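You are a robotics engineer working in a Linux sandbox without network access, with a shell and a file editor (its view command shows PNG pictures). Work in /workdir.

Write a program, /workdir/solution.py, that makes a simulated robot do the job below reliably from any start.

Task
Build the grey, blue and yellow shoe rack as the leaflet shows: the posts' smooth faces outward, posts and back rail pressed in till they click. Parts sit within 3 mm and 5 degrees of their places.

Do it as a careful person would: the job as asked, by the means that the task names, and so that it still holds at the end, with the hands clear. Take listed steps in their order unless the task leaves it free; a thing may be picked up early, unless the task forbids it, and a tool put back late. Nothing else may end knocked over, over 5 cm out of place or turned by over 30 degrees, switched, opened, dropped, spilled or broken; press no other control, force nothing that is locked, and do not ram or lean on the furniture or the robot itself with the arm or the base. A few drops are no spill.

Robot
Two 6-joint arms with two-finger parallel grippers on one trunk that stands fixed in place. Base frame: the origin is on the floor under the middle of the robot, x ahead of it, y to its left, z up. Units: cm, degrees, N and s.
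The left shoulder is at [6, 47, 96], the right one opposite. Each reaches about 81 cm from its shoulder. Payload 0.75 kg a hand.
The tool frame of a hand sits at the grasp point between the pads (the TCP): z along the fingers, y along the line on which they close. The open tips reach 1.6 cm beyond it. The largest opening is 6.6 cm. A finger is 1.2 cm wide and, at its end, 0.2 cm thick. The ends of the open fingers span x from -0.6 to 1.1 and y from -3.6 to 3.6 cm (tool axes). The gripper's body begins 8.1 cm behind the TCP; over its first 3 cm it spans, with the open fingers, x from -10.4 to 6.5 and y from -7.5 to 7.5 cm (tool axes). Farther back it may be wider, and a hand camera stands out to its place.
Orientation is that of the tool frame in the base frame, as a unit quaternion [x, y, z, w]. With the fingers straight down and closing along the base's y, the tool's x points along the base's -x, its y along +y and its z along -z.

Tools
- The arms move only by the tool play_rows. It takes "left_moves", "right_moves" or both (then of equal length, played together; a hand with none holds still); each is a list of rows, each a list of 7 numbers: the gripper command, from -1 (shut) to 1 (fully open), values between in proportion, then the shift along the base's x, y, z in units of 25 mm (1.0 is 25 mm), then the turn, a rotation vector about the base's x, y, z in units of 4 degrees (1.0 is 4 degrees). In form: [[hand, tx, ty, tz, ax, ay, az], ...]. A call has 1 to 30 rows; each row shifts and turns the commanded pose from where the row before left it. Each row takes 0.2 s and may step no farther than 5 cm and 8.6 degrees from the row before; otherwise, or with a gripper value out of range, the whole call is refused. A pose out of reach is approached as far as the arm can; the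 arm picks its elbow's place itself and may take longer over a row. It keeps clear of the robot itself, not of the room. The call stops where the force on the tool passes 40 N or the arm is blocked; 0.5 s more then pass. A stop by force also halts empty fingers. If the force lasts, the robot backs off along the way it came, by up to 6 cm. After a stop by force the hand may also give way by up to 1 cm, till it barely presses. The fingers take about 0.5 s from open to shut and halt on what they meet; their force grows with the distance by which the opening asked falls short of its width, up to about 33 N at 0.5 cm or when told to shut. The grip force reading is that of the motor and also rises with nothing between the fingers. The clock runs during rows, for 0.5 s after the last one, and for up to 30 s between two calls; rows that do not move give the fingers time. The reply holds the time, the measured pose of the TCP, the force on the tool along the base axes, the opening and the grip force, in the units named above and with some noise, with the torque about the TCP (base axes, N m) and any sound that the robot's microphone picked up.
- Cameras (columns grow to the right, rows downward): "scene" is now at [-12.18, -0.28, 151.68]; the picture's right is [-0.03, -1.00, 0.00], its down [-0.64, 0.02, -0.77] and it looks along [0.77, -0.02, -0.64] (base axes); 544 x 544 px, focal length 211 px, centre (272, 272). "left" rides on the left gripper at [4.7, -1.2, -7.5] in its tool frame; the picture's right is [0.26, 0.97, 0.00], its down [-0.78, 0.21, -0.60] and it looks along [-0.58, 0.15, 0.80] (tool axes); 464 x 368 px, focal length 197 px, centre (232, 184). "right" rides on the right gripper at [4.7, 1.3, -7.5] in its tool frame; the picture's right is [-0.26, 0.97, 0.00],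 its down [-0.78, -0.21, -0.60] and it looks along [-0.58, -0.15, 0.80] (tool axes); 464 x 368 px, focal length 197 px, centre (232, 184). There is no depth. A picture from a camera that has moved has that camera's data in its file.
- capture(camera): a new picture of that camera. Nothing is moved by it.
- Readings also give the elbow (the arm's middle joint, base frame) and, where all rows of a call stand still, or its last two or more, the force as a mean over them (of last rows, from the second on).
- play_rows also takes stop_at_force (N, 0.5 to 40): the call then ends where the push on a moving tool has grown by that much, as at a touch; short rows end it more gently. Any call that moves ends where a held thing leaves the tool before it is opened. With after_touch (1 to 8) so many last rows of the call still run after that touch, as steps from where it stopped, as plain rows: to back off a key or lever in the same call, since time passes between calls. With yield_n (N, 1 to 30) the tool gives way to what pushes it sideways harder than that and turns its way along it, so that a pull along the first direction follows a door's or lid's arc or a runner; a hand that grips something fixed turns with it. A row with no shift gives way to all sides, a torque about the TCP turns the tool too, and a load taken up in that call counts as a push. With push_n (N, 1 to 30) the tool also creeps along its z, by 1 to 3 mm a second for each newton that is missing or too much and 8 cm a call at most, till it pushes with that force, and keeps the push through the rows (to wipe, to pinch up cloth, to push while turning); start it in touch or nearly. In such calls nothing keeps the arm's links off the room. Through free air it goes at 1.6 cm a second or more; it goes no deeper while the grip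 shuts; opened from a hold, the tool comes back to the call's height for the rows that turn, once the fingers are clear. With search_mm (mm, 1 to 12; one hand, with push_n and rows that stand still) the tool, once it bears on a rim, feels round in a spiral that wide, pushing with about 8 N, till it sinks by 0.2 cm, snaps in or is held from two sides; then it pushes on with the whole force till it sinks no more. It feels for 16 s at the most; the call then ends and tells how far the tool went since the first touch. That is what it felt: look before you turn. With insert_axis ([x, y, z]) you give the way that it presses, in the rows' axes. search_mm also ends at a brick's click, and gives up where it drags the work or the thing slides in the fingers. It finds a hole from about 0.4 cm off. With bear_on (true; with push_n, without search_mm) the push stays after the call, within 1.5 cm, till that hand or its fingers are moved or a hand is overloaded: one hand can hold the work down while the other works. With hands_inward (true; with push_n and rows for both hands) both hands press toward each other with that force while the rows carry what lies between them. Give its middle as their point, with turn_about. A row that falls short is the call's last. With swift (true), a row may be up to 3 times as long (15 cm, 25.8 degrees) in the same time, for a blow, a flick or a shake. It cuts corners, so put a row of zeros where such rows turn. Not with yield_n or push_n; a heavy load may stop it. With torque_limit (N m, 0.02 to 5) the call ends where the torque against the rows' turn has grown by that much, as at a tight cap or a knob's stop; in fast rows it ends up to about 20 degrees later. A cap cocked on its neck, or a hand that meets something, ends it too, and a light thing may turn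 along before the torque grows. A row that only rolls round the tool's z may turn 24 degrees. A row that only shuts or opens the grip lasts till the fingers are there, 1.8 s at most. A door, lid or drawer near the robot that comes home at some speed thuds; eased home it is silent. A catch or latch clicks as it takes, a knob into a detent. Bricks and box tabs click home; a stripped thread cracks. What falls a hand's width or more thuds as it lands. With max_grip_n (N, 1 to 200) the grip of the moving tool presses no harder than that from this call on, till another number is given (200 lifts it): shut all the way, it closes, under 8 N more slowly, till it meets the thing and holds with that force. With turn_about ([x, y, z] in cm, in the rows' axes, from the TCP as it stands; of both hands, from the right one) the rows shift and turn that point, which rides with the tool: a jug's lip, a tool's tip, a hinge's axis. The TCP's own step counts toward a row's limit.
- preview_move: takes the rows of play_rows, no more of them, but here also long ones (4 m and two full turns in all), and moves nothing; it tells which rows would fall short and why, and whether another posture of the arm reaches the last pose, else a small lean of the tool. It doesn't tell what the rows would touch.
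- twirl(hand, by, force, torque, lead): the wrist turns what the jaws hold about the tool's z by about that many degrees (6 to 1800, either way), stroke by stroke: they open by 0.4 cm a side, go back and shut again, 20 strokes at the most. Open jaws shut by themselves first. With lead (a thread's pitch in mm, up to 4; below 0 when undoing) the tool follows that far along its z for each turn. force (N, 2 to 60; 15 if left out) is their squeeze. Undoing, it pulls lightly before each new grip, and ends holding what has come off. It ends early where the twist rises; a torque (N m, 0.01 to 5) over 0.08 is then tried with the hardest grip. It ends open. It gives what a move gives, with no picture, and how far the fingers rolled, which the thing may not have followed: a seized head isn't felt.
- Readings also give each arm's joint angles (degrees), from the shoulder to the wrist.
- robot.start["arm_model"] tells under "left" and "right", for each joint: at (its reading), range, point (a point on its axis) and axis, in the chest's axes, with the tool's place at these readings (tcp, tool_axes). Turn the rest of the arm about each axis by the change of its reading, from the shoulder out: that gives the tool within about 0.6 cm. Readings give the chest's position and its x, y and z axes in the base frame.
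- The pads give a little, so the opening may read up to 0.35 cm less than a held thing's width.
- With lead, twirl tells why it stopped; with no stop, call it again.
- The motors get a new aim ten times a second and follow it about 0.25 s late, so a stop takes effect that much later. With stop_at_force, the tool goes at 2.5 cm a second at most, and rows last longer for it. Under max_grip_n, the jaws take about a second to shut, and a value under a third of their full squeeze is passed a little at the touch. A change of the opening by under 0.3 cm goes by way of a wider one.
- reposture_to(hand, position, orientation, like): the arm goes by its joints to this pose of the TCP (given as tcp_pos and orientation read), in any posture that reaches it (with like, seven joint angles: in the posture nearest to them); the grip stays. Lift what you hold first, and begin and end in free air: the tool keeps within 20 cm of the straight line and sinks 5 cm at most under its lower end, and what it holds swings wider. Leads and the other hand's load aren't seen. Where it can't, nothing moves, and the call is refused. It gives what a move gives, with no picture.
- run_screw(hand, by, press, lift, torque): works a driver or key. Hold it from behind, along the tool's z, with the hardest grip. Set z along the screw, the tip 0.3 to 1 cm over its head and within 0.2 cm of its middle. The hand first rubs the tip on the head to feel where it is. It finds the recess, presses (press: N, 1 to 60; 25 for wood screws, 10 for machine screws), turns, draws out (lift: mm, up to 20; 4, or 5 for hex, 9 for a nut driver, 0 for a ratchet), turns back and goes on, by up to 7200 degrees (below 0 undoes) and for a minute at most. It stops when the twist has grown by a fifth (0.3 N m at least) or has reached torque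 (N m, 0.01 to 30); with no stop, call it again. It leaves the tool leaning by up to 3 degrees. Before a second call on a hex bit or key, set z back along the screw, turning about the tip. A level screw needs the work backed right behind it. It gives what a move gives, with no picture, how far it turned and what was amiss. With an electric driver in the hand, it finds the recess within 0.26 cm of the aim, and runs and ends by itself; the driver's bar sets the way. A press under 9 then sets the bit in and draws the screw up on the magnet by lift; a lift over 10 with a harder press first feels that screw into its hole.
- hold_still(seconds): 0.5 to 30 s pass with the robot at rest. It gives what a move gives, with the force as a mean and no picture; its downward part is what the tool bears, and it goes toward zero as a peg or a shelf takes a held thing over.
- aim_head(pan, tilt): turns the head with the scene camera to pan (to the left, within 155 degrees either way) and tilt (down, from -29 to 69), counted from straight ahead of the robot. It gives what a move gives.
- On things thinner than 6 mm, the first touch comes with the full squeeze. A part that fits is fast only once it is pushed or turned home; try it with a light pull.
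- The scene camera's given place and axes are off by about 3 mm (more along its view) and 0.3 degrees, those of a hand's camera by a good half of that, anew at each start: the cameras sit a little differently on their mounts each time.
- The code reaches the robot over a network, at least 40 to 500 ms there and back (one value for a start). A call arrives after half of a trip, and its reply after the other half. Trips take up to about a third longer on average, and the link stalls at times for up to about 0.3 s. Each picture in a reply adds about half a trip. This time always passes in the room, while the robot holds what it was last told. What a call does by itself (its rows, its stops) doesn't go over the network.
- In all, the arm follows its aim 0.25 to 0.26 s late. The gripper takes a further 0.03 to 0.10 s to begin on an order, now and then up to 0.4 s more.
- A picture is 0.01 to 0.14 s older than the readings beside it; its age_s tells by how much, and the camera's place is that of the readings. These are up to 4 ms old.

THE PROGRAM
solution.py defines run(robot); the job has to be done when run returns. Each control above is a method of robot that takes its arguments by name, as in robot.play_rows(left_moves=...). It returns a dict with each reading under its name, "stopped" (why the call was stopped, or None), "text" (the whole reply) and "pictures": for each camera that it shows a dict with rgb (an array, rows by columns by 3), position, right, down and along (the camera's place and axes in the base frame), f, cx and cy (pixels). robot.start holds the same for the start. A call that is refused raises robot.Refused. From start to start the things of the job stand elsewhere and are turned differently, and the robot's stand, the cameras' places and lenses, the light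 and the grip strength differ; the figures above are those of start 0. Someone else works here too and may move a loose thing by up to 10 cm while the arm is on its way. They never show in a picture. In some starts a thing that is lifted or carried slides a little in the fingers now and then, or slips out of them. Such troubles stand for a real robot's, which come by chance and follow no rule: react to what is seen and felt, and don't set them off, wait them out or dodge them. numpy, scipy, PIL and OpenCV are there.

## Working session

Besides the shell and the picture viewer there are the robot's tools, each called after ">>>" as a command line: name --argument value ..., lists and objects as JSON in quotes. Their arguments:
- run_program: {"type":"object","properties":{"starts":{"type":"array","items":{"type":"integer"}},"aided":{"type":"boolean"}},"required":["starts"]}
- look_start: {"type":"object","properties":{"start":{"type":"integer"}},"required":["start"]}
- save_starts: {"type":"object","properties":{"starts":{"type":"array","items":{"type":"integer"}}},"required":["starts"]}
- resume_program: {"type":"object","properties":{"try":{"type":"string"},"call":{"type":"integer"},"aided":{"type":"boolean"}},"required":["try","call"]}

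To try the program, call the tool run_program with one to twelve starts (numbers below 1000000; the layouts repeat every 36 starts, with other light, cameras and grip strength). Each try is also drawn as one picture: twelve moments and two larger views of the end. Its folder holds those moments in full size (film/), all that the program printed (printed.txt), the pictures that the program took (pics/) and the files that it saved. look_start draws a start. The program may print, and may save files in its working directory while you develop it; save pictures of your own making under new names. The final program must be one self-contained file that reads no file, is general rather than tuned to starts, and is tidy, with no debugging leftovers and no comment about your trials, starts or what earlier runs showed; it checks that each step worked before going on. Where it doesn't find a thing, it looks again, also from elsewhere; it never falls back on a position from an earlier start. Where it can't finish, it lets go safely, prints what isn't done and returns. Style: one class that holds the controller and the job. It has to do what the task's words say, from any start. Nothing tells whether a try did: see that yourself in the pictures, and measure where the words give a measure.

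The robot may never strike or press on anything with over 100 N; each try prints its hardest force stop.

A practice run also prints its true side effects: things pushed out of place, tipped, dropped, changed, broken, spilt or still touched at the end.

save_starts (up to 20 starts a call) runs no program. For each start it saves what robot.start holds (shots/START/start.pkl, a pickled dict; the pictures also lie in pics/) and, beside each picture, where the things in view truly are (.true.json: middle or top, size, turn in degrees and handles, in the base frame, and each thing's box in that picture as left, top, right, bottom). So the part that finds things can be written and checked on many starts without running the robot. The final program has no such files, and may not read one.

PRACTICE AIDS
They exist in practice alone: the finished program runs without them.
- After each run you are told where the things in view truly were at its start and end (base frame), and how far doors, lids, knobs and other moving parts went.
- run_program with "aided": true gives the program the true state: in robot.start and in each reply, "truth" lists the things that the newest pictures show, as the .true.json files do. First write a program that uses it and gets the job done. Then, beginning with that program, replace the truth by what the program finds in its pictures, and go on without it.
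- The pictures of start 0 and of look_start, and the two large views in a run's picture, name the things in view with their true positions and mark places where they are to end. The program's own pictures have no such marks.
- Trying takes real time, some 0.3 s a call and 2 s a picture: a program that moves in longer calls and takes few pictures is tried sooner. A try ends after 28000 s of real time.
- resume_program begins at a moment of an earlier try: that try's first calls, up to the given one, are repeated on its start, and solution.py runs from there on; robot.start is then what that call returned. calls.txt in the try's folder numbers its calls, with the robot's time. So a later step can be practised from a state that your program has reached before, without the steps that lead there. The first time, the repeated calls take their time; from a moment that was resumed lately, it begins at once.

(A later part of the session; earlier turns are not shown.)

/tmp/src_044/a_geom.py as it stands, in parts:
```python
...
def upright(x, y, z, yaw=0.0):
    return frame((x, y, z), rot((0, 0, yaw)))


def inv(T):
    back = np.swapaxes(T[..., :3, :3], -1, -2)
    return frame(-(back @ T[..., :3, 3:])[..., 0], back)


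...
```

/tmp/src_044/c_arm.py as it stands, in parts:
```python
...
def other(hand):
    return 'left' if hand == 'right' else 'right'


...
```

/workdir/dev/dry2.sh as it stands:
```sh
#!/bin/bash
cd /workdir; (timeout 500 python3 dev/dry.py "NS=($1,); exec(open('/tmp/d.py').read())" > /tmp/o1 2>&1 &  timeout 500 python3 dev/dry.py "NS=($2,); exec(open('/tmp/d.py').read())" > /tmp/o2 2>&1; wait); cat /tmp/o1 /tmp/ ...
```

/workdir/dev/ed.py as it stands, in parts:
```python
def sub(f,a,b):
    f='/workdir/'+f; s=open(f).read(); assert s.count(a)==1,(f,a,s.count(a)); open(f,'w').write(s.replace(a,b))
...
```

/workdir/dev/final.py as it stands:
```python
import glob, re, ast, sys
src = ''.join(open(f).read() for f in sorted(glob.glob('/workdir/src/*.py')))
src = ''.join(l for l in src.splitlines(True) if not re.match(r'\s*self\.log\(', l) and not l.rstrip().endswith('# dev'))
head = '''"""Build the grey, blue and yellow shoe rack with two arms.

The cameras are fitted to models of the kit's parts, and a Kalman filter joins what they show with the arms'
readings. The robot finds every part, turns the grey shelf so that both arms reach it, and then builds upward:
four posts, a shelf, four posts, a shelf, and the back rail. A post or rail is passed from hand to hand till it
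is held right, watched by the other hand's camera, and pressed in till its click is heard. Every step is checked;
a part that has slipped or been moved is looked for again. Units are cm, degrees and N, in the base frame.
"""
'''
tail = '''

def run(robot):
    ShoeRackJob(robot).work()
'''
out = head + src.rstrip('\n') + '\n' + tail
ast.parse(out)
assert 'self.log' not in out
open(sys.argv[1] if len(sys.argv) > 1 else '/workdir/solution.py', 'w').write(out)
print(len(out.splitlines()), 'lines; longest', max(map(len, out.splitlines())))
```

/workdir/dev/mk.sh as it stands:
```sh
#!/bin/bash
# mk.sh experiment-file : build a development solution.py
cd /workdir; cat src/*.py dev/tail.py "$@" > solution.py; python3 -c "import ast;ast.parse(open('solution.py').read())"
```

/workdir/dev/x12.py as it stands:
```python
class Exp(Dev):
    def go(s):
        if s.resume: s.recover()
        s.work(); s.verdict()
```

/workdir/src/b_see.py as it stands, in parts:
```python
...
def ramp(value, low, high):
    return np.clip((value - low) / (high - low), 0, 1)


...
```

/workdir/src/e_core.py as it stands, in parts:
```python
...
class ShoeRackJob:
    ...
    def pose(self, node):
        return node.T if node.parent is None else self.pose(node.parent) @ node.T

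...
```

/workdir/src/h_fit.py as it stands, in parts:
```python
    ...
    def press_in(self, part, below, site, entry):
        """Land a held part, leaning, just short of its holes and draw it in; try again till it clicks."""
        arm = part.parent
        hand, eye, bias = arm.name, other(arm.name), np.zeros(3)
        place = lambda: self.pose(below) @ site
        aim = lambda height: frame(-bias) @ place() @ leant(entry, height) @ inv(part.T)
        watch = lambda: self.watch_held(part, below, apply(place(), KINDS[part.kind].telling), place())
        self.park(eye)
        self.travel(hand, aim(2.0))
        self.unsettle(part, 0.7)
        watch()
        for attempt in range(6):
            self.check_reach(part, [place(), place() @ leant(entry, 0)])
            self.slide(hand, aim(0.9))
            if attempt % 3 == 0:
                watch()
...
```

```bash
cd /workdir && python3 dev/cl.py 046_start1054 137 142; cat src/c_arm.py | sed -n 60,170p; cat dev/cl.py
```

```text
137 r 2 g-1.0 d [0. 0. 0.] t [0. 0. 0.]  -> [ 50.1 -70.8  75.7] F [-7.  2.  4.] w 3.9  
138 r 6 g-1.0 d [ 0.3 -0.2  4.6] t [-1. -1. -0.]  -> [ 49.9 -70.6  78.5] F [ 0. -0. -5.] w 3.9  
139 capture right
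140 r 30 g-1.0 d [ 7.8 58.3 18.1] t [ -5. -50. 108.]  -> [ 68.  -57.2 107.5] F [ 1. -1.  2.] w 0.0 stopped in row 15 (right hand): the held thing left the tool thud
141 r 17 g-1.0 d [-42.1  16.6   9.5] t [-40.  40.  44.]  -> [ 26.1 -40.9 117.3] F [ 5. -0.  5.] w 0.0  
142 capture scene
    s, R = SIDES[hand], T[..., :3, :3]
    w = T[..., :3, 3] - HAND * R[..., 2] - shoulder(hand)
    upper, offset = norm(UPPER), np.arctan2(UPPER[0], UPPER[2])
    bend = np.arccos(np.clip((norm(w) ** 2 - upper ** 2 - FORE ** 2) / (2 * upper * FORE), -1, 1))
    waist = np.degrees(np.arctan2(w[..., 1], w[..., 0]))
    lift = np.arctan2(norm(w[..., :2]), w[..., 2]) - np.arctan2(FORE * np.sin(bend), upper + FORE * np.cos(bend))
    M = np.swapaxes(spin(2, waist) @ spin(1, np.degrees(lift + bend)), -1, -2) @ R
    rest = np.degrees([lift - offset, bend + offset, s * np.arctan2(M[..., 1, 2], M[..., 0, 2]),
                       np.arccos(np.clip(M[..., 2, 2], -1, 1)), s * np.arctan2(M[..., 2, 1], -M[..., 2, 0])])
    return np.stack([s * waist, *rest], -1)


def slack(q):
    """Degrees left to the nearest limit; below zero the posture is out of reach."""
    return np.minimum(q - LOW, HIGH - q).min(-1)


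def hand_solid(hand, width):
    """Fingers, gripper body and cameras in the tool frame."""
    finger = np.array([(-0.6, 1.05, 0, 0.5, 0.4, 1.6), (-1.15, 1.45, 0, 1.0, -1.0, 0.4),
                       (-1.7, 2.0, 0, 1.6, -2.8, -1.0), (-2.5, 2.6, 0.2, 2.4, -8.1, -2.8)])
    finger[:, 2:4] += width / 2
    y = 1.3 * SIDES[hand]
    body = [(-2.3, 2.3, -7.5, 7.5, -11.3, -8.1), (-11.5, -2.3, -2.4, 2.4, -14, -8.6),
            (2.3, 6.7, y - 1.6, y + 1.6, -10.2, -7.1), (-3, 3, -3, 3, -22.5, -11.3)]
    return boxes([*finger, *finger * (1, 1, -1, -1, 1, 1), *body])


def limb_solid(hand, q):
    """Forearm and upper arm in the base frame."""
    arm = links(hand, q)
    fore, upper = (np.column_stack([np.cross(arm.axes[1], way), arm.axes[1], way])
                   for way in (unit(arm.wrist - arm.elbow), unit(arm.elbow - shoulder(hand))))
    return joined([boxes((-3, 3, -3.5, 3.5, -3, 32), frame(arm.elbow, fore)),
                   boxes((-5, 4, -5, 5, 0, 33), frame(shoulder(hand), upper))])


def whole_arm(hand, T, width, grow=0.0):
    return joined([carried(T, hand_solid(hand, width), grow), limb_solid(hand, joints_for(hand, T))])


def room_for(hand, q, spheres, solid, limit=4.0):
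    """Clearance from a solid of the arm at the postures q; spheres are those that ride with the tool."""
    arm = links(hand, q)
    along = np.linspace(0, 1, 9)[:, None]
    points = np.concatenate([apply(arm.T, spheres[:, :3]),
                             arm.elbow[:, None] + along * (arm.wrist - arm.elbow)[:, None]], 1)
    return clearance(points, np.r_[spheres[:, 3], np.full(9, 3.8)], solid, limit)


def strides(a, b, length):
    """Postures from a to b, so spaced that nothing on the arm goes much farther than length between two."""
    count = int(np.ceil(norm((b - a) * (0.9, 0.9, 0.7, 0.35, 0.45, 0.25)) / length))
    return np.linspace(a, b, max(count, 1) + 1)


def route(hand, start, goal, room, rng, trials=1500):
    """Postures that lead from start to goal with clearance, or None; room(q) gives the clearance of postures.
    Two trees grow toward each other. Less clearance is asked for near tight ends, and if they fail to meet."""
    ends, weights, margin = np.array([start, goal]), np.array([0.9, 0.9, 0.7, 0.3, 0.4, 0.2]), 2.5
    tight = np.minimum(room(ends), margin) - 0.35

    def advance(a, b):
        """The free part of the straight way from a to b, and whether that is all of it."""
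        q = strides(a, b, 1.5)
        for first in range(0, len(q), 16):
            some = q[first:first + 16]
            away = np.maximum(norm((some[:, None] - ends) * weights) - 2, 0)
            free = room(some) >= np.minimum(margin, (tight + 0.1 * away).min(1))
            if not free.all():
                return q[:first + free.argmin()], False
        return q, True

    def grow(tree, target):
        """Add a branch toward the target. Gives the way to its end from the root, and whether it got there."""
        way = tree[norm((np.array([way[-1] for way in tree]) - target) * weights).argmin()]
        q, arrived = advance(way[-1], target)
        if arrived or len(q) > 3:
            tree.append(way + [q[-1 if arrived else -2]])
            return tree[-1], arrived
        return None, False

    trees = [[start]], [[goal]]
    for trial in range(trials):
        margin, own, far = max(2.5 - 0.5 * (trial // 150), 1.0), trees[trial % 2], trees[1 - trial % 2]
        target = own[rng.integers(len(own))][-1]
        if not trial:
            target = goal
        elif rng.uniform() < 0.6:
            size = rng.uniform(0.15, 1)
            T = links(hand, target).T @ frame(-12 * size * rng.uniform() * EZ)
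            T = moved(T, size * (rng.normal(size=3) * 7 + (-3, 0, 16)), size * rng.normal(size=3) * 12)
            target = joints_for(hand, T)
        else:
            toward = rng.uniform() * (far[rng.integers(len(far))][-1] - target)
            target = target + toward + rng.normal(size=6) * 9 / weights
        way, _ = grow(own, np.clip(target, LOW + 2, HIGH - 2) if trial else target)
        rest, met = grow(far, way[-1]) if way else (None, False)
        if met:
            stops = (way + rest[-2::-1])[::-1 if trial % 2 else 1]
            for _ in range(2):
                marks = np.vstack([strides(a, b, 14)[:-1] for a, b in zip(stops, stops[1:])] + [goal])
                stops, k = [start], 0
                while k < len(marks) - 1:
                    k = next(i for i in range(len(marks) - 1, k, -1) if i == k + 1 or advance(marks[k], marks[i])[1])
                    stops.append(marks[k])
            return stops
    return None
"""cl.py run from to: the calls of a run"""
import sys,pickle,types,numpy as np
from types import SimpleNamespace
m=types.ModuleType('recmod'); m.Rec=type('Rec',(SimpleNamespace,),{}); sys.modules['recmod']=m
np.set_printoptions(precision=1,suppress=True,linewidth=170)
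L=pickle.load(open(f'/workdir/runs/{sys.argv[1]}/log.pkl','rb')); n0=L['n0']
for i,(name,k,r) in enumerate(L['calls']):
    n=i+1+n0
    if not int(sys.argv[2])<=n<=int(sys.argv[3]): continue
    if name!='play_rows': print(n,name,*k.values()); continue
    for h in ('left','right'):
        if h+'_moves' in k:
            M=np.array(k[h+'_moves']); o={a[:8]:b for a,b in k.items() if 'moves' not in a and a!='insert_axis'}
            print(n,h[0],len(M),'g%.1f'%M[-1,0],'d',M[:,1:4].sum(0)*2.5,'t',(M[:,4:].sum(0)*4).round(),o or '','->',np.array(r[h+'_tcp_pos']),'F',np.array(r[h+'_ft_force']).round(),'w',r[h+'_width'],(r['stopped'] or '')[:60],r.get('heard') or '')
```

```bash
cd /workdir && grep -n "def ramp" -A4 src/a_geom.py && grep -n "def upright" -A4 src/a_geom.py && python3 - <<'E'
exec(open('/workdir/dev/ed.py').read())
sub('src/h_fit.py', """        hand, eye, bias = arm.name, other(arm.name), np.zeros(3)
        place = lambda: self.pose(below) @ site
""", """        hand, eye, bias = arm.name, other(arm.name), np.zeros(3)
        # A side post that is held by one wing comes out twisted toward it, so it is aimed the other way.
        wing = inv(part.T)[1, 3] * (part.kind == 'side post')
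        place = lambda: self.pose(below) @ site @ upright(0, 0, 0, -0.9 * np.sign(wing) * ramp(abs(wing), 1.3, 2.3))
""")
E
cat dev/x15.py; ALL=1 W=170 dev/nt.sh 046_start1047 370 470 | tail -60
```

```text
class Exp(Dev):
    resume = ('046_start1047', 375)
    def probe(s, w):
        s.snap('scene'); s.log('STATE', w, [(t['name'][:12], t['centre'], t['tilt'], t['yaw']) for t in s.robot.truth if t['name'] in ('yellow rack shelf', 'blue side post')])
    def go(s):
        shelf, below = s.things['yellow shelf'], s.things['blue shelf']
        s.look('right', shelf)
        s.attach(shelf, below); s.let_go('left'); s.loosen(shelf, spread(.2, .7)); s.look('right', below, shelf); s.probe('released')
        post = min((t for t in s.rack() if t.parent is below and t.kind == 'side post'), key=lambda t: s.centre(t)[1])
        s.jiggle(post); s.probe('end')
[397] TROUBLE the grey shelf has been moved
[397] MARK recover
[402] board 0.96 0.96 [-0.13 -0.19 0.02] [-0.03 -0. 0.16]
[403] base 0.42
[403] TROUBLE the blue shelf is not to be seen
[403] MARK recover
[404] board 0.96 0.96 [-0.12 -0.2 0.02] [-0.02 -0.01 0.17]
[405] base 0.53
[405] MARK lay yellow shelf
[409] bearings blue side post 1 blue corner post 1 blue shelf
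[409] look right yellow shelf n213 s0.92 d[0.0, 0.0, -0.0, -0.0, 0.8, -0.2]
[409] TRUTH grey shelf known None off [-2.3 -2.5 0. ] tilt 0
[409] TRUTH grey corner post 1 known None off [-4.5 -0.5 0. ] tilt 0
[409] TRUTH grey side post 2 known None off [ 0.2 -3.4 0.1] tilt 0
[409] TRUTH blue shelf known None off [-3.9 -8.2 7.5] tilt 20
[409] TRUTH blue corner post 1 known None off [-8. 0.5 10. ] tilt 20
[409] TRUTH blue corner post 2 known None off [ 2. -1.3 3.1] tilt 20
[409] TRUTH blue side post 1 known None off [ 2.2 -9.5 3.2] tilt 20
[409] TRUTH blue side post 2 known None off [-9.6 -7.3 11.4] tilt 20
[409] take right yellow shelf [-10.9 1.5 -0.8] [ 1. -0. 0.] 1.7 at [ 39. -21. 117.] [ 0.3 0.9 -0.1]
[415] play right 2 heard: thud
[417] width 1.66
[422] look left blue shelf n59 s0.06 (129 0.21) (66 0.00) d[-0.7, -2.9, 0.1, -0.1, -0.0, 2.4] yellow shelf n329 s0.80 d[-0.1, 0.0, -0.1, -0.4, 1.2, 1.2]
[422] TRUTH blue shelf known None off [-2.1 -7.4 -2.6] tilt 34
[422] TRUTH blue corner post 1 known None off [-4.3 1.4 2.1] tilt 34
[422] TRUTH blue corner post 2 known None off [ 0.9 -1.9 -9.5] tilt 34
[422] TRUTH blue side post 1 known None off [ 1.4 -6.8 -10.8] tilt 34
[422] TRUTH blue side post 2 known None off [-4.7 -2.9 2.8] tilt 34
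[423] look left blue shelf n52 s0.07 (117 0.19) (70 0.03) d[-0.6, -3.0, 0.0, -0.0, 0.0, 2.9] yellow shelf n324 s0.79 d[0.0, 0.0, -0.0, -0.0, -0.0, 0.1]
[424] look left blue shelf n54 s0.07 (120 0.22) (71 0.06) d[-0.6, -3.0, 0.0, -0.0, 0.0, 3.0] yellow shelf n324 s0.82 d[0.0, 0.0, -0.0, -0.0, -0.0, 0.0]
[424] TROUBLE the grey shelf has been moved
[424] MARK recover
[426] board 0.90 0.91 [-0.49 -0.33 0.07] [-0.08 0.06 0.09]
[427] base 0.41
[427] TROUBLE the blue shelf is not to be seen
[427] MARK recover
[428] board 0.90 0.91 [-0.52 -0.36 0.09] [-0.03 0.04 0.16]
[429] base 0.42
[429] TROUBLE the blue shelf is not to be seen
[429] MARK recover
[430] board 0.90 0.91 [-0.54 -0.34 0.1 ] [-0.04 0. 0.14]
[431] base 0.38
[431] TROUBLE the blue shelf is not to be seen
[431] MARK recover
[432] board 0.91 0.91 [-0.52 -0.35 0.09] [-0.02 0.04 0.14]
[433] base 0.42
[433] TROUBLE the blue shelf is not to be seen
[433] MARK recover
[434] board 0.91 0.91 [-0.51 -0.33 0.09] [-0.05 0.03 0.16]
[435] base 0.40
[435] TROUBLE the blue shelf is not to be seen
[435] MARK recover
[436] board 0.91 0.91 [-0.52 -0.35 0.09] [-0.03 0.04 0.15]
[437] base 0.40
[437] TROUBLE the blue shelf is not to be seen
[437] MARK recover
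[438] board 0.91 0.91 [-0.54 -0.34 0.11] [-0.04 -0.02 0.13]
[439] base 0.38
[439] TROUBLE the blue shelf is not to be seen
[443] VERDICT 9 [ 9. 36. 9.] BAD 
```

```bash
cd /workdir && grep -n "ramp" src/a_geom.py src/b_see.py src/c_arm.py | head -3; grep -n "def upright" -A3 src/*.py; ALL=1 W=170 dev/nt.sh 046_start1047 355 397 | head -60; python3 dev/cl.py 046_start1047 366 399
```

```text
src/b_see.py:5:def ramp(value, low, high):
src/b_see.py:40:    is_blue = ramp(cool, 0.25, 0.5)
src/b_see.py:41:    is_yellow = ramp(-cool, 0.4, 0.55) * ramp(fresh, 0.3, 0.48)
src/a_geom.py:44:def upright(x, y, z, yaw=0.0):
src/a_geom.py-45-    return frame((x, y, z), rot((0, 0, yaw)))
src/a_geom.py-46-
src/a_geom.py-47-
== 046_start1047
[360] width 1.63
[367] look right blue shelf n10 s0.80 (74 0.89) d[0.1, 0.1, 0.1, 0.1, -0.1, -0.2] yellow shelf n263 s0.83 d[-0.3, -0.1, 0.2, 0.2, -0.5, 0.5]
[371] look right blue shelf n8 s0.62 (77 0.76) (15 1.00) d[0.0, 0.1, 0.0, 0.0, -0.0, -0.2] yellow shelf n157 s0.99 d[-0.0, 0.1, -0.1, -0.3, -0.1, 0.5]
[376] look right yellow shelf n192 s0.92 d[-0.1, 0.1, 0.1, -0.1, -0.8, 0.5]
[376] spiral [0. 0. 0.] [-0.05 0.37 0.66 1.11] [-0.01 -0.06]
[382] look right blue shelf n115 s0.93 (152 0.87) (63 0.82) (84 0.71) d[0.2, -0.1, 0.1, 0.1, -0.0, -0.4] yellow shelf n284 s0.92 d[0.0, -0.0, 0.0, 0.3, 0.5, -0.2]
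[388] look right yellow shelf n274 s0.90 d[0.0, -0.0, -0.0, 0.9, 0.3, -0.2]
[388] spiral [ 0.91 -2. 0. ] [1.49 0.94 1.48 0.9 ] [-0.12 0.03]
[395] look right blue shelf n10 s0.10 (61 0.50) d[-0.1, -0.0, -0.1, -0.1, 0.1, 0.0] yellow shelf n289 s0.88 d[-0.0, 0.2, -0.3, -0.0, 1.1, 1.2]
[395] TRUTH blue corner post 1 known None off [ 0.1 -0.5 1.4] tilt 3
[395] TRUTH blue side post 2 known None off [ 0.1 -0.2 1.3] tilt 3
[396] look right blue shelf n11 s0.10 (70 0.49) d[-0.4, 0.3, -0.0, -0.0, 0.0, 1.9] yellow shelf n286 s0.93 d[-0.0, 0.0, -0.0, -0.0, 0.1, -0.0]
[397] look right blue shelf n10 s0.00 (70 0.54) d[-0.2, 0.1, -0.0, -0.0, 0.0, 0.9] yellow shelf n286 s0.92 d[-0.0, 0.0, -0.0, -0.0, 0.0, -0.0]
[397] TROUBLE the grey shelf has been moved
[397] MARK recover
366 r 24 g1.0 d [23.8 19.1  1.8] t [  52.   78. -120.]  -> [ 49.5 -20.5 117.2] F [-9. -0. -4.] w 6.6  
367 capture right
368 l 4 g-1.0 d [ 1.1  0.6 -1.4] t [-3. -3.  0.]  -> [ 35.   -5.5 106.6] F [ 0. -5.  0.] w 1.63  
369 l 3 g-1.0 d [-0.6 -0.3  0.6] t [-1. -0.  0.]  -> [ 34.8  -5.3 107. ] F [-2. 11. -1.] w 1.63  
370 r 28 g1.0 d [-27.2   4.1   0.8] t [ -57. -110.  109.]  -> [ 22.  -16.2 118.3] F [0. 7. 4.] w 6.6  
371 capture right
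372 l 3 g-1.0 d [0.6 0.5 0. ] t [ 0.  0. -1.]  -> [ 34.9  -5.5 106. ] F [  2. -16.  -2.] w 1.63  
373 l 3 g-1.0 d [0.1 0.1 0.7] t [-0.  0.  1.]  -> [ 35.   -5.3 106.2] F [-0.  1. -6.] w 1.63  
374 l 5 g-1.0 d [-0.2 -0.3 -2.1] t [ 1.  0. -0.]  -> [ 35.   -5.2 106.1] F [-1.  4.  1.] w 1.63  
375 l 29 g-1.0 d [-0.5 -0.5 -0.1] t [-0. -0. -1.] {'push_n': 2} -> [ 34.8  -5.5 104.7] F [-0.  7.  5.] w 1.63  
376 capture right
377 l 5 g-1.0 d [-0.  -0.   4.3] t [-2. -0. -0.]  -> [ 34.8  -5.7 105.5] F [-0.  0. -7.] w 1.63  
378 l 4 g-1.0 d [0.  0.1 1.9] t [-1. -2. -0.]  -> [ 34.8  -5.8 107.8] F [ 1. -7. -4.] w 1.63  
379 l 4 g-1.0 d [-0.2  0.2 -0.4] t [4. 3. 1.]  -> [ 34.7  -5.5 107.6] F [ 0.  1. -6.] w 1.63  
380 l 3 g-1.0 d [-0.1 -0.5 -1.3] t [ 1.  1. -1.]  -> [ 34.6  -5.8 107.5] F [-1.  6. -2.] w 1.63  
381 r 25 g1.0 d [ 27.5 -16.8 -10.7] t [ 57.  91. -19.]  -> [ 49.7 -33.1 107.5] F [-8.  2.  0.] w 6.6  
382 capture right
383 l 3 g-1.0 d [ 0.8  0.6 -0.9] t [ 0. -1.  1.]  -> [ 34.9  -5.5 107.2] F [ 0. -2.  1.] w 1.63  
384 l 3 g-1.0 d [-0.4 -0.5 -0.4] t [ 0.  0. -1.]  -> [ 34.8  -5.8 106.7] F [ 2. -3.  0.] w 1.63  
385 l 5 g-1.0 d [-0.   0.2 -0.4] t [-0.  0.  1.]  -> [ 34.8  -5.7 106.3] F [ 2. -6.  1.] w 1.63  
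386 l 29 g-1.0 d [-0.3 -0.2  0.3] t [-0.  0. -0.] {'push_n': 2} -> [ 34.8  -5.7 105.6] F [-1.  8.  4.] w 1.63  
387 l 29 g-1.0 d [ 0.1  0.  -0.6] t [-1.  0.  0.] {'push_n': 2} -> [ 34.8  -5.7 105.6] F [1. 1. 6.] w 1.63  
388 capture right
389 l 4 g-1.0 d [-0.  -0.   3.3] t [-2. -0. -0.]  -> [ 34.8  -5.9 106.2] F [-0.  5. -6.] w 1.63  
390 l 3 g-1.0 d [-0.   0.2  0.8] t [-0. -2. -0.]  -> [ 34.8  -5.9 106.5] F [  4. -16.  -5.] w 1.63  
391 l 3 g-1.0 d [-0.1  0.2  0.8] t [ 0. -1. -0.]  -> [ 34.8  -5.8 107.2] F [  2. -13.  -7.] w 1.63  
392 l 3 g-1.0 d [ 0.1 -0.1 -1.8] t [-1. -0.  1.]  -> [ 34.7  -5.5 107.1] F [-0.  6. -1.] w 1.63  
393 l 3 g-1.0 d [ 0.1 -0.4 -0.2] t [-0.  1. -0.]  -> [ 34.7  -5.7 106.9] F [-2. 14. -4.] w 1.63  
394 r 23 g1.0 d [-14.5  22.6   8.8] t [-66. -83.  28.]  -> [ 35.7 -10.5 115.7] F [5. 9. 6.] w 6.6  
395 capture right
396 capture right
397 capture right
398 l 6 g-1.0 d [-0.   0.2  4.2] t [-1. -0. -0.]  -> [ 34.8  -6.2 108.9] F [ 1. -1. -9.] w 1.63  
399 l 3 g-1.0 d [-0.1  0.6  0.6] t [-1. -1.  0.]  -> [ 34.7  -5.8 110.2] F [  2. -14.  -5.] w 1.64  
```

```bash
cd /workdir && awk 'length>120 && !/self\.log/' src/*.py; dev/mk.sh dev/x12.py && time dev/dry2.sh 29,0,5,21,22 19,11,25,26,32 2>&1 | tail -14; python3 dev/final.py; cp solution.py /tmp/final_049.py
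```

```text
29  shoves 11 takes 21 calls 322 35 s travel cpu sum 9 max 2 rows mean 28 max 78
0  shoves 23 takes 24 calls 371 25 s travel cpu sum 11 max 2 rows mean 28 max 74
5  shoves 23 takes 20 calls 323 21 s travel cpu sum 11 max 1 rows mean 26 max 82
21  shoves 12 takes 19 calls 303 22 s travel cpu sum 9 max 1 rows mean 26 max 58
22  shoves 10 takes 24 calls 343 21 s travel cpu sum 8 max 1 rows mean 28 max 78
125.3 s
19  shoves 22 takes 22 calls 334 28 s travel cpu sum 8 max 1 rows mean 27 max 69
11  shoves 22 takes 24 calls 359 26 s travel cpu sum 12 max 2 rows mean 28 max 79
25  shoves 23 takes 29 calls 413 26 s travel cpu sum 12 max 2 rows mean 27 max 72
26  shoves 32 takes 30 calls 421 33 s travel cpu sum 13 max 2 rows mean 28 max 53
32  shoves 10 takes 22 calls 316 18 s travel cpu sum 10 max 1 rows mean 29 max 60
132.8 s
2613 lines; longest 120
real	2m13.672s
user	4m4.287s
sys	0m1.493s
```

>>> run_program --starts '[1061,1062,1063,1064,1065,1066,1067,1068,1069,1070,1071,1072]' --aided false

```text
start 1061: the program ran to its end; ended at 1476 s after 605 calls; force stops 0; side effects: none; picture: runs/049_start1061/film.png
truly, at the start (base frame, cm): grey rack shelf middle [40.2, 14.0, 75.7], turned -176.0 degrees; grey corner post middle [32.7, -11.4, 83.1], turned -90.0 degrees; grey corner post middle [32.7, -20.4, 83.1], turned -90.0 degrees; grey side post middle [33.7, 30.4, 83.1], turned -90.0 degrees; grey side post middle [33.7, 39.4, 83.1], turned -90.0 degrees; blue rack shelf middle [40.2, 49.5, 88.0], turned 0.0 degrees; blue corner post middle [43.7, -11.4, 83.1], turned -90.0 degrees; blue corner post middle [43.7, -20.4, 83.1], turned -90.0 degrees; blue side post middle [44.7, 30.4, 83.1], turned -90.0 degrees; blue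 side post middle [44.7, 39.4, 83.1], turned -90.0 degrees; yellow rack shelf middle [40.2, -31.5, 88.0], turned 0.0 degrees; yellow back rail middle [54.4, -17.5, 77.9], turned -90.0 degrees; rack parts board middle [44.2, 9.0, 76.9], turned -90.0 degrees; green football shirt middle [39.6, 64.7, 77.0], its own corners (two of the hem, then the upper outer ends) [[36.1, 65.8, 74.1], [37.1, 71.6, 74.2], [35.2, 67.9, 76.3], [43.1, 64.7, 74.1]], the middle of its top edge [43.0, 71.0, 74.2], 21% lying open
truly, at the end (base frame, cm): grey rack shelf middle [43.1, 6.5, 75.7], turned 100.0 degrees; grey corner post middle [34.1, -5.4, 83.1], turned -169.0 degrees; grey corner post middle [30.8, 14.9, 83.1], turned 101.0 degrees; grey side post middle [46.4, 19.4, 83.1], turned 100.0 degrees; blue rack shelf middle [43.1, 6.5, 90.5], turned 100.0 degrees; blue corner post middle [30.7, 14.8, 97.9], turned 98.0 degrees; blue corner post middle [34.3, -5.5, 97.9], turned -173.0 degrees; blue side post middle [46.4, 19.4, 97.9], turned 100.0 degrees; blue side post middle [50.5, -4.5, 97.9], turned -81.0 degrees; yellow rack shelf middle [43.1, 6.5, 105.3], turned 100.0 degrees; yellow back rail middle [32.1, 4.7, 107.7], turned 100.0 degrees
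The rack is built.

start 1062: the program ran to its end; ended at 1432 s after 578 calls; force stops 0; side effects: none; picture: runs/049_start1062/film.png
truly, at the start (base frame, cm): grey rack shelf middle [45.8, -9.9, 75.7], turned -91.0 degrees; grey corner post middle [33.4, -30.2, 83.1], turned -91.0 degrees; grey corner post middle [33.3, -39.2, 83.1], turned -91.0 degrees; grey side post middle [35.1, 11.6, 83.1], turned -91.0 degrees; grey side post middle [35.3, 20.6, 83.1], turned -91.0 degrees; blue rack shelf middle [41.9, 30.6, 88.0], turned -1.0 degrees; blue corner post middle [44.4, -30.4, 83.1], turned -91.0 degrees; blue corner post middle [44.3, -39.4, 83.1], turned -91.0 degrees; blue side post middle [46.1, 11.4, 83.1], turned -91.0 degrees; blue side post middle [46.3, 20.4, 83.1], turned -91.0 degrees; yellow rack shelf middle [40.7, -50.4, 88.0], turned -1.0 degrees; yellow back rail middle [55.1, -36.6, 77.9], turned -91.0 degrees; rack parts board middle [45.3, -9.9, 76.9], turned -91.0 degrees
truly, at the end (base frame, cm): grey rack shelf middle [41.4, -8.7, 75.7], turned 81.0 degrees; grey corner post middle [29.1, -17.1, 83.1], turned 171.0 degrees; grey corner post middle [32.5, 3.2, 83.1], turned 80.0 degrees; grey side post middle [48.7, 2.3, 83.1], turned 81.0 degrees; grey side post middle [44.8, -21.6, 83.1], turned -98.0 degrees; blue rack shelf middle [41.5, -8.8, 90.5], turned 80.0 degrees; blue corner post middle [29.1, -17.1, 97.9], turned 171.0 degrees; blue corner post middle [32.5, 3.2, 97.9], turned 80.0 degrees; blue side post middle [44.8, -21.6, 97.9], turned -99.0 degrees; blue side post middle [48.8, 2.3, 97.9], turned 81.0 degrees; yellow rack shelf middle [41.5, -8.8, 105.3], turned 80.0 degrees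; yellow back rail middle [30.5, -7.0, 107.7], turned 80.0 degrees; green football shirt middle [39.6, 44.7, 77.0], its own corners (two of the hem, then the upper outer ends) [[36.1, 45.8, 74.1], [37.1, 51.6, 74.2], [35.2, 47.9, 76.3], [43.1, 44.7, 74.1]], the middle of its top edge [43.0, 51.0, 74.2], 21% lying open
The rack is built.

start 1063: the program ran to its end; ended at 1714 s after 733 calls; force stops 0; side effects: none; picture: runs/049_start1063/film.png
truly, at the start (base frame, cm): grey rack shelf middle [51.8, -5.1, 75.7], turned 171.0 degrees; grey corner post middle [38.9, -27.4, 83.1], turned -90.0 degrees; grey corner post middle [53.7, -43.2, 77.6], turned -91.0 degrees; grey side post middle [40.0, 14.4, 83.1], turned -90.0 degrees; grey side post middle [40.0, 23.4, 83.1], turned -90.0 degrees; blue rack shelf middle [46.5, 33.5, 88.0], turned 0.0 degrees; blue corner post middle [49.9, -27.4, 83.1], turned -90.0 degrees; blue corner post middle [49.1, -42.0, 78.1], turned 90.0 degrees; blue side post middle [51.0, 14.4, 83.1], turned -90.0 degrees; blue side post middle [51.0, 23.4, 83.1], turned -90.0 degrees; yellow rack shelf middle [46.5, -47.5, 88.0], turned 0.0 degrees; yellow back rail middle [77.8, -31.2, 77.0], turned 62.0 degrees; rack parts board middle [50.5, -7.0, 76.9], turned -90.0 degrees; green football shirt middle [44.6, 49.7, 77.0], its own corners (two of the hem, then the upper outer ends) [[41.1, 50.8, 74.1], [42.1, 56.6, 74.2], [40.2, 52.9, 76.3], [48.1, 49.7, 74.1]], the middle of its top edge [48.0, 56.0, 74.2], 21% lying open
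truly, at the end (base frame, cm): grey rack shelf middle [50.5, -3.6, 75.7], turned 91.0 degrees; grey corner post middle [39.9, -14.1, 83.1], turned -179.0 degrees; grey corner post middle [39.5, 6.5, 83.1], turned 91.0 degrees; grey side post middle [55.7, 8.7, 83.1], turned 91.0 degrees; grey side post middle [56.1, -15.6, 83.1], turned -90.0 degrees; blue rack shelf middle [50.5, -3.6, 90.5], turned 91.0 degrees; blue corner post middle [39.9, -14.1, 97.9], turned -179.0 degrees; blue corner post middle [39.5, 6.5, 97.9], turned 90.0 degrees; blue side post middle [56.1, -15.6, 97.9], turned -88.0 degrees; blue side post middle [55.7, 8.7, 97.9], turned 91.0 degrees; yellow rack shelf middle [50.5, -3.5, 105.3], turned 91.0 degrees; yellow back rail middle [39.3, -3.7, 107.7], turned 91.0 degrees; green football shirt middle [44.6, 49.7, 77.0], its own corners (two of the hem, then the upper outer ends) [[41.1, 50.8, 74.1], [42.1, 56.6, 74.2], [40.2, 52.9, 76.3], [48.1, 49.7, 74.1]], the middle of its top edge [48.0, 56.0, 74.2], 21% lying open
The rack is built.

start 1064: the program ran to its end; ended at 1525 s after 575 calls; force stops 0; side effects: none; picture: runs/049_start1064/film.png
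truly, at the start (base frame, cm): grey rack shelf middle [41.3, -8.3, 75.7], turned 91.0 degrees; grey corner post middle [35.1, -29.3, 83.1], turned -92.0 degrees; grey corner post middle [34.8, -38.3, 83.1], turned -92.0 degrees; grey side post middle [37.6, 12.4, 83.1], turned -92.0 degrees; grey side post middle [37.9, 21.4, 83.1], turned -92.0 degrees; blue rack shelf middle [44.7, 31.3, 88.0], turned -2.0 degrees; blue corner post middle [43.0, -23.6, 76.8], turned -90.0 degrees; blue corner post middle [46.5, -39.0, 78.5], turned 12.0 degrees; blue side post middle [48.6, 12.1, 83.1], turned -92.0 degrees; blue side post middle [48.9, 21.1, 83.1], turned -92.0 degrees; yellow rack shelf middle [42.0, -49.6, 88.0], turned -2.0 degrees; yellow back rail middle [63.8, -40.2, 76.7], turned 92.0 degrees; rack parts board middle [47.3, -9.3, 76.9], turned -92.0 degrees; green football shirt middle [39.6, 44.7, 77.0], its own corners (two of the hem, then the upper outer ends) [[36.1, 45.8, 74.1], [37.1, 51.6, 74.2], [35.2, 47.9, 76.3], [43.1, 44.7, 74.1]], the middle of its top edge [43.0, 51.0, 74.2], 21% lying open
truly, at the end (base frame, cm): grey rack shelf middle [45.6, -5.4, 75.7], turned 93.0 degrees; grey corner post middle [35.3, -16.2, 83.1], turned -177.0 degrees; grey corner post middle [34.2, 4.3, 83.1], turned 92.0 degrees; grey side post middle [50.3, 6.9, 83.1], turned 93.0 degrees; blue rack shelf middle [45.6, -5.5, 90.5], turned 93.0 degrees; blue corner post middle [35.3, -16.3, 97.9], turned -178.0 degrees; blue corner post middle [34.3, 4.2, 97.9], turned 93.0 degrees; blue side post middle [51.6, -17.3, 97.9], turned -87.0 degrees; blue side post middle [50.3, 6.9, 97.9], turned 93.0 degrees; yellow rack shelf middle [45.6, -5.5, 105.3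], turned 93.0 degrees; yellow back rail middle [34.5, -6.1, 107.7], turned 93.0 degrees; green football shirt middle [39.6, 44.7, 77.0], its own corners (two of the hem, then the upper outer ends) [[36.1, 45.8, 74.1], [37.1, 51.6, 74.2], [35.2, 47.9, 76.3], [43.1, 44.7, 74.1]], the middle of its top edge [43.0, 51.0, 74.2], 21% lying open
The rack is built.

start 1065: the program ran to its end; ended at 1287 s after 506 calls; force stops 0; side effects: none; picture: runs/049_start1065/film.png
truly, at the start (base frame, cm): grey rack shelf middle [52.3, -2.0, 75.7], turned -5.0 degrees; grey corner post middle [33.9, -22.4, 83.1], turned -90.0 degrees; grey corner post middle [36.3, -37.5, 82.8], turned -130.0 degrees; grey side post middle [35.0, 19.4, 83.1], turned -90.0 degrees; grey side post middle [35.0, 28.4, 83.1], turned -90.0 degrees; blue rack shelf middle [41.9, 38.6, 88.0], turned 0.0 degrees; blue corner post middle [45.9, -16.0, 75.9], turned 115.0 degrees; blue corner post middle [44.9, -31.4, 83.1], turned -90.0 degrees; blue side post middle [46.0, 19.4, 83.1], turned -90.0 degrees; blue side post middle [46.0, 28.4, 83.1], turned -90.0 degrees; yellow rack shelf middle [41.5, -42.5, 88.0], turned 0.0 degrees; yellow back rail middle [76.1, -18.7, 77.0], turned 109.0 degrees; rack parts board middle [45.5, -2.0, 76.9], turned -90.0 degrees
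truly, at the end (base frame, cm): grey rack shelf middle [43.5, -0.2, 75.7], turned 90.0 degrees; grey corner post middle [32.7, -10.4, 83.1], turned -178.0 degrees; grey corner post middle [32.8, 10.1, 83.1], turned 90.0 degrees; grey side post middle [49.0, 12.0, 83.1], turned 90.0 degrees; blue rack shelf middle [43.5, -0.2, 90.5], turned 90.0 degrees; blue corner post middle [32.7, 10.0, 97.9], turned 89.0 degrees; blue corner post middle [32.7, -10.5, 97.9], turned -179.0 degrees; blue side post middle [48.9, -12.3, 97.9], turned -90.0 degrees; blue side post middle [48.9, 11.9, 97.9], turned 90.0 degrees; yellow rack shelf middle [43.5, -0.3, 105.3], turned 90.0 degrees; yellow back rail middle [32.4, -0.3, 107.7], turned 90.0 degrees; green football shirt middle [39.6, 54.7, 77.0], its own corners (two of the hem, then the upper outer ends) [[36.1, 55.8, 74.1], [37.1, 61.6, 74.2], [35.2, 57.9, 76.3], [43.1, 54.7, 74.1]], the middle of its top edge [42.9, 61.1, 74.2], 21% lying open
The rack is built.

start 1066: the program ran to its end; ended at 1477 s after 638 calls; force stops 0; side effects: none; picture: runs/049_start1066/film.png
truly, at the start (base frame, cm): grey rack shelf middle [46.0, -9.1, 75.7], turned 92.0 degrees; grey corner post middle [36.6, -32.6, 83.1], turned -88.0 degrees; grey corner post middle [55.6, -48.9, 78.2], turned -88.0 degrees; grey side post middle [36.4, 9.2, 83.1], turned -88.0 degrees; grey side post middle [36.1, 18.2, 83.1], turned -88.0 degrees; blue rack shelf middle [42.3, 28.5, 88.0], turned 2.0 degrees; blue corner post middle [39.5, -27.8, 76.9], turned 92.0 degrees; blue corner post middle [55.2, -36.6, 78.1], turned 14.0 degrees; blue side post middle [47.4, 9.6, 83.1], turned -88.0 degrees; blue side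 post middle [47.1, 18.6, 83.1], turned -88.0 degrees; yellow rack shelf middle [44.7, -52.4, 88.0], turned 2.0 degrees; yellow back rail middle [65.1, -30.9, 76.7], turned 91.0 degrees; rack parts board middle [47.5, -11.8, 76.9], turned -88.0 degrees
truly, at the end (base frame, cm): grey rack shelf middle [46.6, -8.4, 75.7], turned 94.0 degrees; grey corner post middle [36.5, -19.3, 83.1], turned -176.0 degrees; grey corner post middle [35.2, 1.2, 83.1], turned 95.0 degrees; grey side post middle [51.2, 4.1, 83.1], turned 94.0 degrees; blue rack shelf middle [46.7, -8.4, 90.5], turned 94.0 degrees; blue corner post middle [36.6, -19.4, 97.9], turned -179.0 degrees; blue corner post middle [35.1, 1.1, 97.9], turned 91.0 degrees; blue side post middle [52.9, -20.1, 97.9], turned -86.0 degrees; blue side post middle [51.2, 4.1, 97.9], turned 94.0 degrees; yellow rack shelf middle [46.7, -8.4, 105.3], turned 94.0 degrees; yellow back rail middle [35.6, -9.1, 107.7], turned 94.0 degrees; green football shirt middle [39.6, 44.7, 77.0], its own corners (two of the hem, then the upper outer ends) [[36.1, 45.8, 74.1], [37.1, 51.6, 74.2], [35.2, 47.9, 76.3], [43.1, 44.7, 74.1]], the middle of its top edge [43.0, 51.0, 74.2], 21% lying open
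The rack is built.

start 1067: the program ran to its end; ended at 1408 s after 543 calls; force stops 1, the hardest at 40 N; side effects: none; picture: runs/049_start1067/film.png
truly, at the start (base frame, cm): grey rack shelf middle [54.0, -9.4, 75.7], turned 92.0 degrees; grey corner post middle [33.9, -32.4, 83.1], turned -90.0 degrees; grey corner post middle [33.9, -41.4, 83.1], turned -90.0 degrees; grey side post middle [35.0, 9.4, 83.1], turned -90.0 degrees; grey side post middle [35.0, 18.4, 83.1], turned -90.0 degrees; blue rack shelf middle [41.5, 28.5, 88.0], turned 0.0 degrees; blue corner post middle [44.9, -32.4, 83.1], turned -90.0 degrees; blue corner post middle [26.4, -44.5, 75.9], turned 0.0 degrees; blue side post middle [46.0, 9.4, 83.1], turned -90.0 degrees; blue side post middle [46.0, 18.4, 83.1], turned -90.0 degrees; yellow rack shelf middle [41.5, -52.5, 88.0], turned 0.0 degrees; yellow back rail middle [55.7, -38.5, 77.9], turned -90.0 degrees; rack parts board middle [45.5, -12.0, 76.9], turned -90.0 degrees
truly, at the end (base frame, cm): grey rack shelf middle [45.6, -8.2, 75.7], turned 96.0 degrees; grey corner post middle [35.9, -19.5, 83.1], turned -174.0 degrees; grey corner post middle [33.9, 1.0, 83.1], turned 96.0 degrees; grey side post middle [52.2, -19.7, 83.1], turned -85.0 degrees; grey side post middle [49.8, 4.4, 83.1], turned 96.0 degrees; blue rack shelf middle [45.7, -8.2, 90.5], turned 96.0 degrees; blue corner post middle [36.0, -19.5, 97.9], turned -175.0 degrees; blue corner post middle [33.9, 1.0, 97.9], turned 95.0 degrees; blue side post middle [49.8, 4.4, 97.9], turned 96.0 degrees; blue side post middle [52.2, -19.7, 97.9], turned -85.0 degrees; yellow rack shelf middle [45.7, -8.2, 105.3], turned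 96.0 degrees; yellow back rail middle [34.6, -9.3, 107.7], turned 96.0 degrees; green football shirt middle [39.6, 44.7, 77.0], its own corners (two of the hem, then the upper outer ends) [[36.1, 45.8, 74.1], [37.1, 51.6, 74.2], [35.2, 47.9, 76.3], [43.1, 44.7, 74.1]], the middle of its top edge [43.0, 51.0, 74.2], 21% lying open
The rack is built.

start 1068: the program ran to its end; ended at 1215 s after 530 calls; force stops 0; side effects: none; picture: runs/049_start1068/film.png
truly, at the start (base frame, cm): grey rack shelf middle [42.2, -1.1, 75.7], turned -170.0 degrees; grey corner post middle [35.2, -26.2, 83.1], turned -89.0 degrees; grey corner post middle [35.4, -35.2, 83.1], turned -89.0 degrees; grey side post middle [35.5, 15.7, 83.1], turned -89.0 degrees; grey side post middle [35.4, 24.7, 83.1], turned -89.0 degrees; blue rack shelf middle [41.7, 34.9, 88.0], turned 1.0 degrees; blue corner post middle [46.2, -26.0, 83.1], turned -89.0 degrees; blue corner post middle [46.4, -35.0, 83.1], turned -89.0 degrees; blue side post middle [46.5, 15.9, 83.1], turned -89.0 degrees; blue side post middle [46.4, 24.9, 83.1], turned -89.0 degrees; yellow rack shelf middle [43.2, -46.1, 88.0], turned 1.0 degrees; yellow back rail middle [57.1, -31.8, 77.9], turned -89.0 degrees; rack parts board middle [46.4, -5.5, 76.9], turned -89.0 degrees
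truly, at the end (base frame, cm): grey rack shelf middle [45.5, -2.5, 75.7], turned 98.0 degrees; grey corner post middle [36.2, -14.2, 83.1], turned -171.0 degrees; grey corner post middle [33.3, 6.2, 83.1], turned 97.0 degrees; grey side post middle [49.1, 10.3, 83.1], turned 98.0 degrees; grey side post middle [52.5, -13.7, 83.1], turned -83.0 degrees; blue rack shelf middle [45.5, -2.5, 90.5], turned 98.0 degrees; blue corner post middle [36.2, -14.2, 97.9], turned -170.0 degrees; blue corner post middle [33.3, 6.2, 97.9], turned 98.0 degrees; blue side post middle [52.5, -13.8, 97.9], turned -82.0 degrees; blue side post middle [49.1, 10.2, 97.9], turned 98.0 degrees; yellow rack shelf middle [45.5, -2.6, 105.3], turned 98.0 degrees; yellow back rail middle [34.4, -4.1, 107.7], turned 98.0 degrees; green football shirt middle [39.6, 49.7, 77.0], its own corners (two of the hem, then the upper outer ends) [[36.1, 50.8, 74.1], [37.1, 56.6, 74.2], [35.2, 52.9, 76.3], [43.1, 49.7, 74.1]], the middle of its top edge [43.0, 56.0, 74.2], 21% lying open
The rack is built.

start 1069: the program ran to its end; ended at 2541 s after 932 calls; force stops 0; side effects: none; picture: runs/049_start1069/film.png
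truly, at the start (base frame, cm): grey rack shelf middle [53.2, -6.3, 75.7], turned -87.0 degrees; grey corner post middle [37.1, -32.1, 77.1], turned 12.0 degrees; grey corner post middle [34.9, -40.3, 76.8], turned 71.0 degrees; grey side post middle [41.1, 14.5, 83.1], turned -87.0 degrees; grey side post middle [40.7, 23.5, 83.1], turned -87.0 degrees; blue rack shelf middle [46.6, 34.0, 88.0], turned 3.0 degrees; blue corner post middle [54.2, -34.6, 78.5], turned -147.0 degrees; blue corner post middle [44.1, -42.6, 77.7], turned 103.0 degrees; blue side post middle [52.1, 15.1, 83.1], turned -87.0 degrees; blue side post middle [51.6, 24.1, 83.1], turned -87.0 degrees; yellow rack shelf middle [50.8, -46.9, 88.0], turned 3.0 degrees; yellow back rail middle [64.2, -32.2, 77.9], turned -87.0 degrees; rack parts board middle [52.7, -6.3, 76.9], turned -87.0 degrees; green football shirt middle [44.6, 49.7, 77.0], its own corners (two of the hem, then the upper outer ends) [[41.1, 50.8, 74.1], [42.1, 56.6, 74.2], [40.2, 52.9, 76.3], [48.1, 49.7, 74.1]], the middle of its top edge [48.0, 56.0, 74.2], 21% lying open
truly, at the end (base frame, cm): grey rack shelf middle [50.4, -3.8, 75.7], turned 91.0 degrees; grey corner post middle [39.5, 6.3, 83.1], turned 91.0 degrees; grey corner post middle [39.8, -14.3, 83.1], turned -178.0 degrees; grey side post middle [55.6, 8.4, 83.1], turned 91.0 degrees; blue rack shelf middle [50.4, -3.8, 90.5], turned 91.0 degrees; blue corner post middle [39.6, 6.4, 97.9], turned 92.0 degrees; blue corner post middle [39.8, -14.2, 97.9], turned -180.0 degrees; blue side post middle [56.0, -15.9, 97.9], turned -89.0 degrees; blue side post middle [55.7, 8.4, 97.9], turned 91.0 degrees; yellow rack shelf middle [50.5, -3.8, 105.3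], turned 91.0 degrees; yellow back rail middle [39.4, -3.9, 107.7], turned 91.0 degrees; green football shirt middle [44.6, 49.7, 77.0], its own corners (two of the hem, then the upper outer ends) [[41.1, 50.8, 74.1], [42.1, 56.6, 74.2], [40.2, 52.9, 76.3], [48.1, 49.7, 74.1]], the middle of its top edge [48.0, 56.0, 74.2], 21% lying open
The rack is built.

start 1070: the program ran to its end; ended at 2430 s after 980 calls; force stops 0; side effects: none; picture: runs/049_start1070/film.png
truly, at the start (base frame, cm): grey rack shelf middle [57.2, -2.2, 75.7], turned -169.0 degrees; grey corner post middle [43.7, -21.1, 76.8], turned -80.0 degrees; grey corner post middle [73.0, -35.9, 75.9], turned -172.0 degrees; grey side post middle [41.3, 14.9, 83.1], turned -89.0 degrees; grey side post middle [41.1, 23.9, 83.1], turned -89.0 degrees; blue rack shelf middle [47.3, 34.2, 88.0], turned 1.0 degrees; blue corner post middle [37.0, -15.1, 76.8], turned 84.0 degrees; blue side post middle [52.3, 15.2, 83.1], turned -89.0 degrees; blue side post middle [52.1, 24.2, 83.1], turned -89.0 degrees; yellow rack shelf middle [49.2, -46.8, 88.0], turned 1.0 degrees; yellow back rail middle [63.0, -32.5, 77.9], turned -89.0 degrees; rack parts board middle [52.3, -6.2, 76.9], turned -89.0 degrees; green football shirt middle [44.6, 49.7, 77.0], its own corners (two of the hem, then the upper outer ends) [[41.1, 50.8, 74.1], [42.1, 56.6, 74.2], [40.2, 52.9, 76.3], [48.1, 49.7, 74.1]], the middle of its top edge [48.0, 56.0, 74.2], 21% lying open
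truly, at the end (base frame, cm): grey rack shelf middle [52.7, -2.6, 75.7], turned 97.0 degrees; grey corner post middle [40.7, 6.3, 83.1], turned 99.0 degrees; grey corner post middle [43.2, -14.2, 83.1], turned -173.0 degrees; grey side post middle [56.5, 10.1, 83.1], turned 97.0 degrees; blue rack shelf middle [52.7, -2.6, 90.5], turned 97.0 degrees; blue corner post middle [43.3, -14.2, 97.9], turned -173.0 degrees; blue corner post middle [40.7, 6.2, 97.9], turned 97.0 degrees; blue side post middle [59.6, -14.0, 97.9], turned -83.0 degrees; blue side post middle [56.5, 10.1, 97.9], turned 97.0 degrees; yellow rack shelf middle [52.7, -2.6, 105.3], turned 97.0 degrees; yellow back rail middle [41.7, -4.0, 107.7], turned 97.0 degrees
The rack is built.

start 1071: the program ran to its end; ended at 1257 s after 532 calls; force stops 0; side effects: none; picture: runs/049_start1071/film.png
truly, at the start (base frame, cm): grey rack shelf middle [47.3, -6.1, 75.7], turned -87.0 degrees; grey corner post middle [36.4, -27.2, 83.1], turned -87.0 degrees; grey corner post middle [36.9, -36.2, 83.1], turned -87.0 degrees; grey side post middle [35.2, 14.6, 83.1], turned -87.0 degrees; grey side post middle [34.7, 23.6, 83.1], turned -87.0 degrees; blue rack shelf middle [40.6, 34.0, 88.0], turned 3.0 degrees; blue corner post middle [47.4, -26.6, 83.1], turned -87.0 degrees; blue corner post middle [46.3, -42.2, 82.9], turned -136.0 degrees; blue side post middle [46.1, 15.2, 83.1], turned -87.0 degrees; blue side post middle [45.6, 24.2, 83.1], turned -87.0 degrees; yellow rack shelf middle [45.1, -46.8, 88.0], turned 3.0 degrees; yellow back rail middle [58.4, -32.1, 77.9], turned -87.0 degrees; rack parts board middle [46.8, -6.2, 76.9], turned -87.0 degrees
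truly, at the end (base frame, cm): grey rack shelf middle [45.3, -3.4, 75.7], turned 87.0 degrees; grey corner post middle [33.9, -13.0, 83.1], turned 178.0 degrees; grey corner post middle [35.1, 7.5, 83.1], turned 87.0 degrees; grey side post middle [51.3, 8.4, 83.1], turned 87.0 degrees; grey side post middle [50.0, -15.8, 83.1], turned -94.0 degrees; blue rack shelf middle [45.3, -3.4, 90.5], turned 87.0 degrees; blue corner post middle [33.9, -13.0, 97.9], turned 177.0 degrees; blue corner post middle [35.1, 7.5, 97.9], turned 86.0 degrees; blue side post middle [50.0, -15.8, 97.9], turned -93.0 degrees; blue side post middle [51.4, 8.4, 97.9], turned 87.0 degrees; yellow rack shelf middle [45.3, -3.4, 105.3], turned 87.0 degrees; yellow back rail middle [34.2, -2.7, 107.7], turned 87.0 degrees; green football shirt middle [39.6, 49.7, 77.0], its own corners (two of the hem, then the upper outer ends) [[36.1, 50.8, 74.1], [37.1, 56.6, 74.2], [35.2, 52.9, 76.3], [43.1, 49.7, 74.1]], the middle of its top edge [43.0, 56.0, 74.2], 21% lying open
The rack is built.

start 1072: the program ran to its end; ended at 1391 s after 545 calls; force stops 0; side effects: none; picture: runs/049_start1072/film.png
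truly, at the start (base frame, cm): grey rack shelf middle [48.3, -3.1, 75.7], turned 8.0 degrees; grey corner post middle [33.9, -27.4, 83.1], turned -90.0 degrees; grey corner post middle [33.9, -36.4, 83.1], turned -90.0 degrees; grey side post middle [35.0, 14.4, 83.1], turned -90.0 degrees; grey side post middle [35.0, 23.4, 83.1], turned -90.0 degrees; blue rack shelf middle [41.5, 33.5, 88.0], turned 0.0 degrees; blue corner post middle [44.9, -27.4, 83.1], turned -90.0 degrees; blue corner post middle [46.4, -36.9, 78.5], turned -21.0 degrees; blue side post middle [46.0, 14.4, 83.1], turned -90.0 degrees; blue side post middle [46.0, 23.4, 83.1], turned -90.0 degrees; yellow rack shelf middle [41.5, -47.5, 88.0], turned 0.0 degrees; yellow back rail middle [64.3, -38.5, 76.3], turned 90.0 degrees; rack parts board middle [45.5, -7.0, 76.9], turned -90.0 degrees; green football shirt middle [39.6, 49.7, 77.0], its own corners (two of the hem, then the upper outer ends) [[36.1, 50.8, 74.1], [37.1, 56.6, 74.2], [35.2, 52.9, 76.3], [43.1, 49.7, 74.1]], the middle of its top edge [43.0, 56.0, 74.2], 21% lying open
truly, at the end (base frame, cm): grey rack shelf middle [44.7, -4.3, 75.7], turned 83.0 degrees; grey corner post middle [32.7, -13.2, 83.1], turned 173.0 degrees; grey corner post middle [35.3, 7.3, 83.1], turned 83.0 degrees; grey side post middle [51.5, 7.1, 83.1], turned 83.0 degrees; grey side post middle [48.6, -17.0, 83.1], turned -98.0 degrees; blue rack shelf middle [44.7, -4.3, 90.5], turned 83.0 degrees; blue corner post middle [32.7, -13.1, 97.9], turned 172.0 degrees; blue corner post middle [35.2, 7.3, 97.9], turned 82.0 degrees; blue side post middle [48.5, -17.0, 97.9], turned -97.0 degrees; blue side post middle [51.5, 7.1, 97.9], turned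 83.0 degrees; yellow rack shelf middle [44.7, -4.2, 105.3], turned 83.0 degrees; yellow back rail middle [33.6, -2.8, 107.7], turned 83.0 degrees; green football shirt middle [39.6, 49.7, 77.0], its own corners (two of the hem, then the upper outer ends) [[36.1, 50.8, 74.1], [37.1, 56.6, 74.2], [35.2, 52.9, 76.3], [43.1, 49.7, 74.1]], the middle of its top edge [43.0, 56.0, 74.2], 21% lying open
The rack is built.
```

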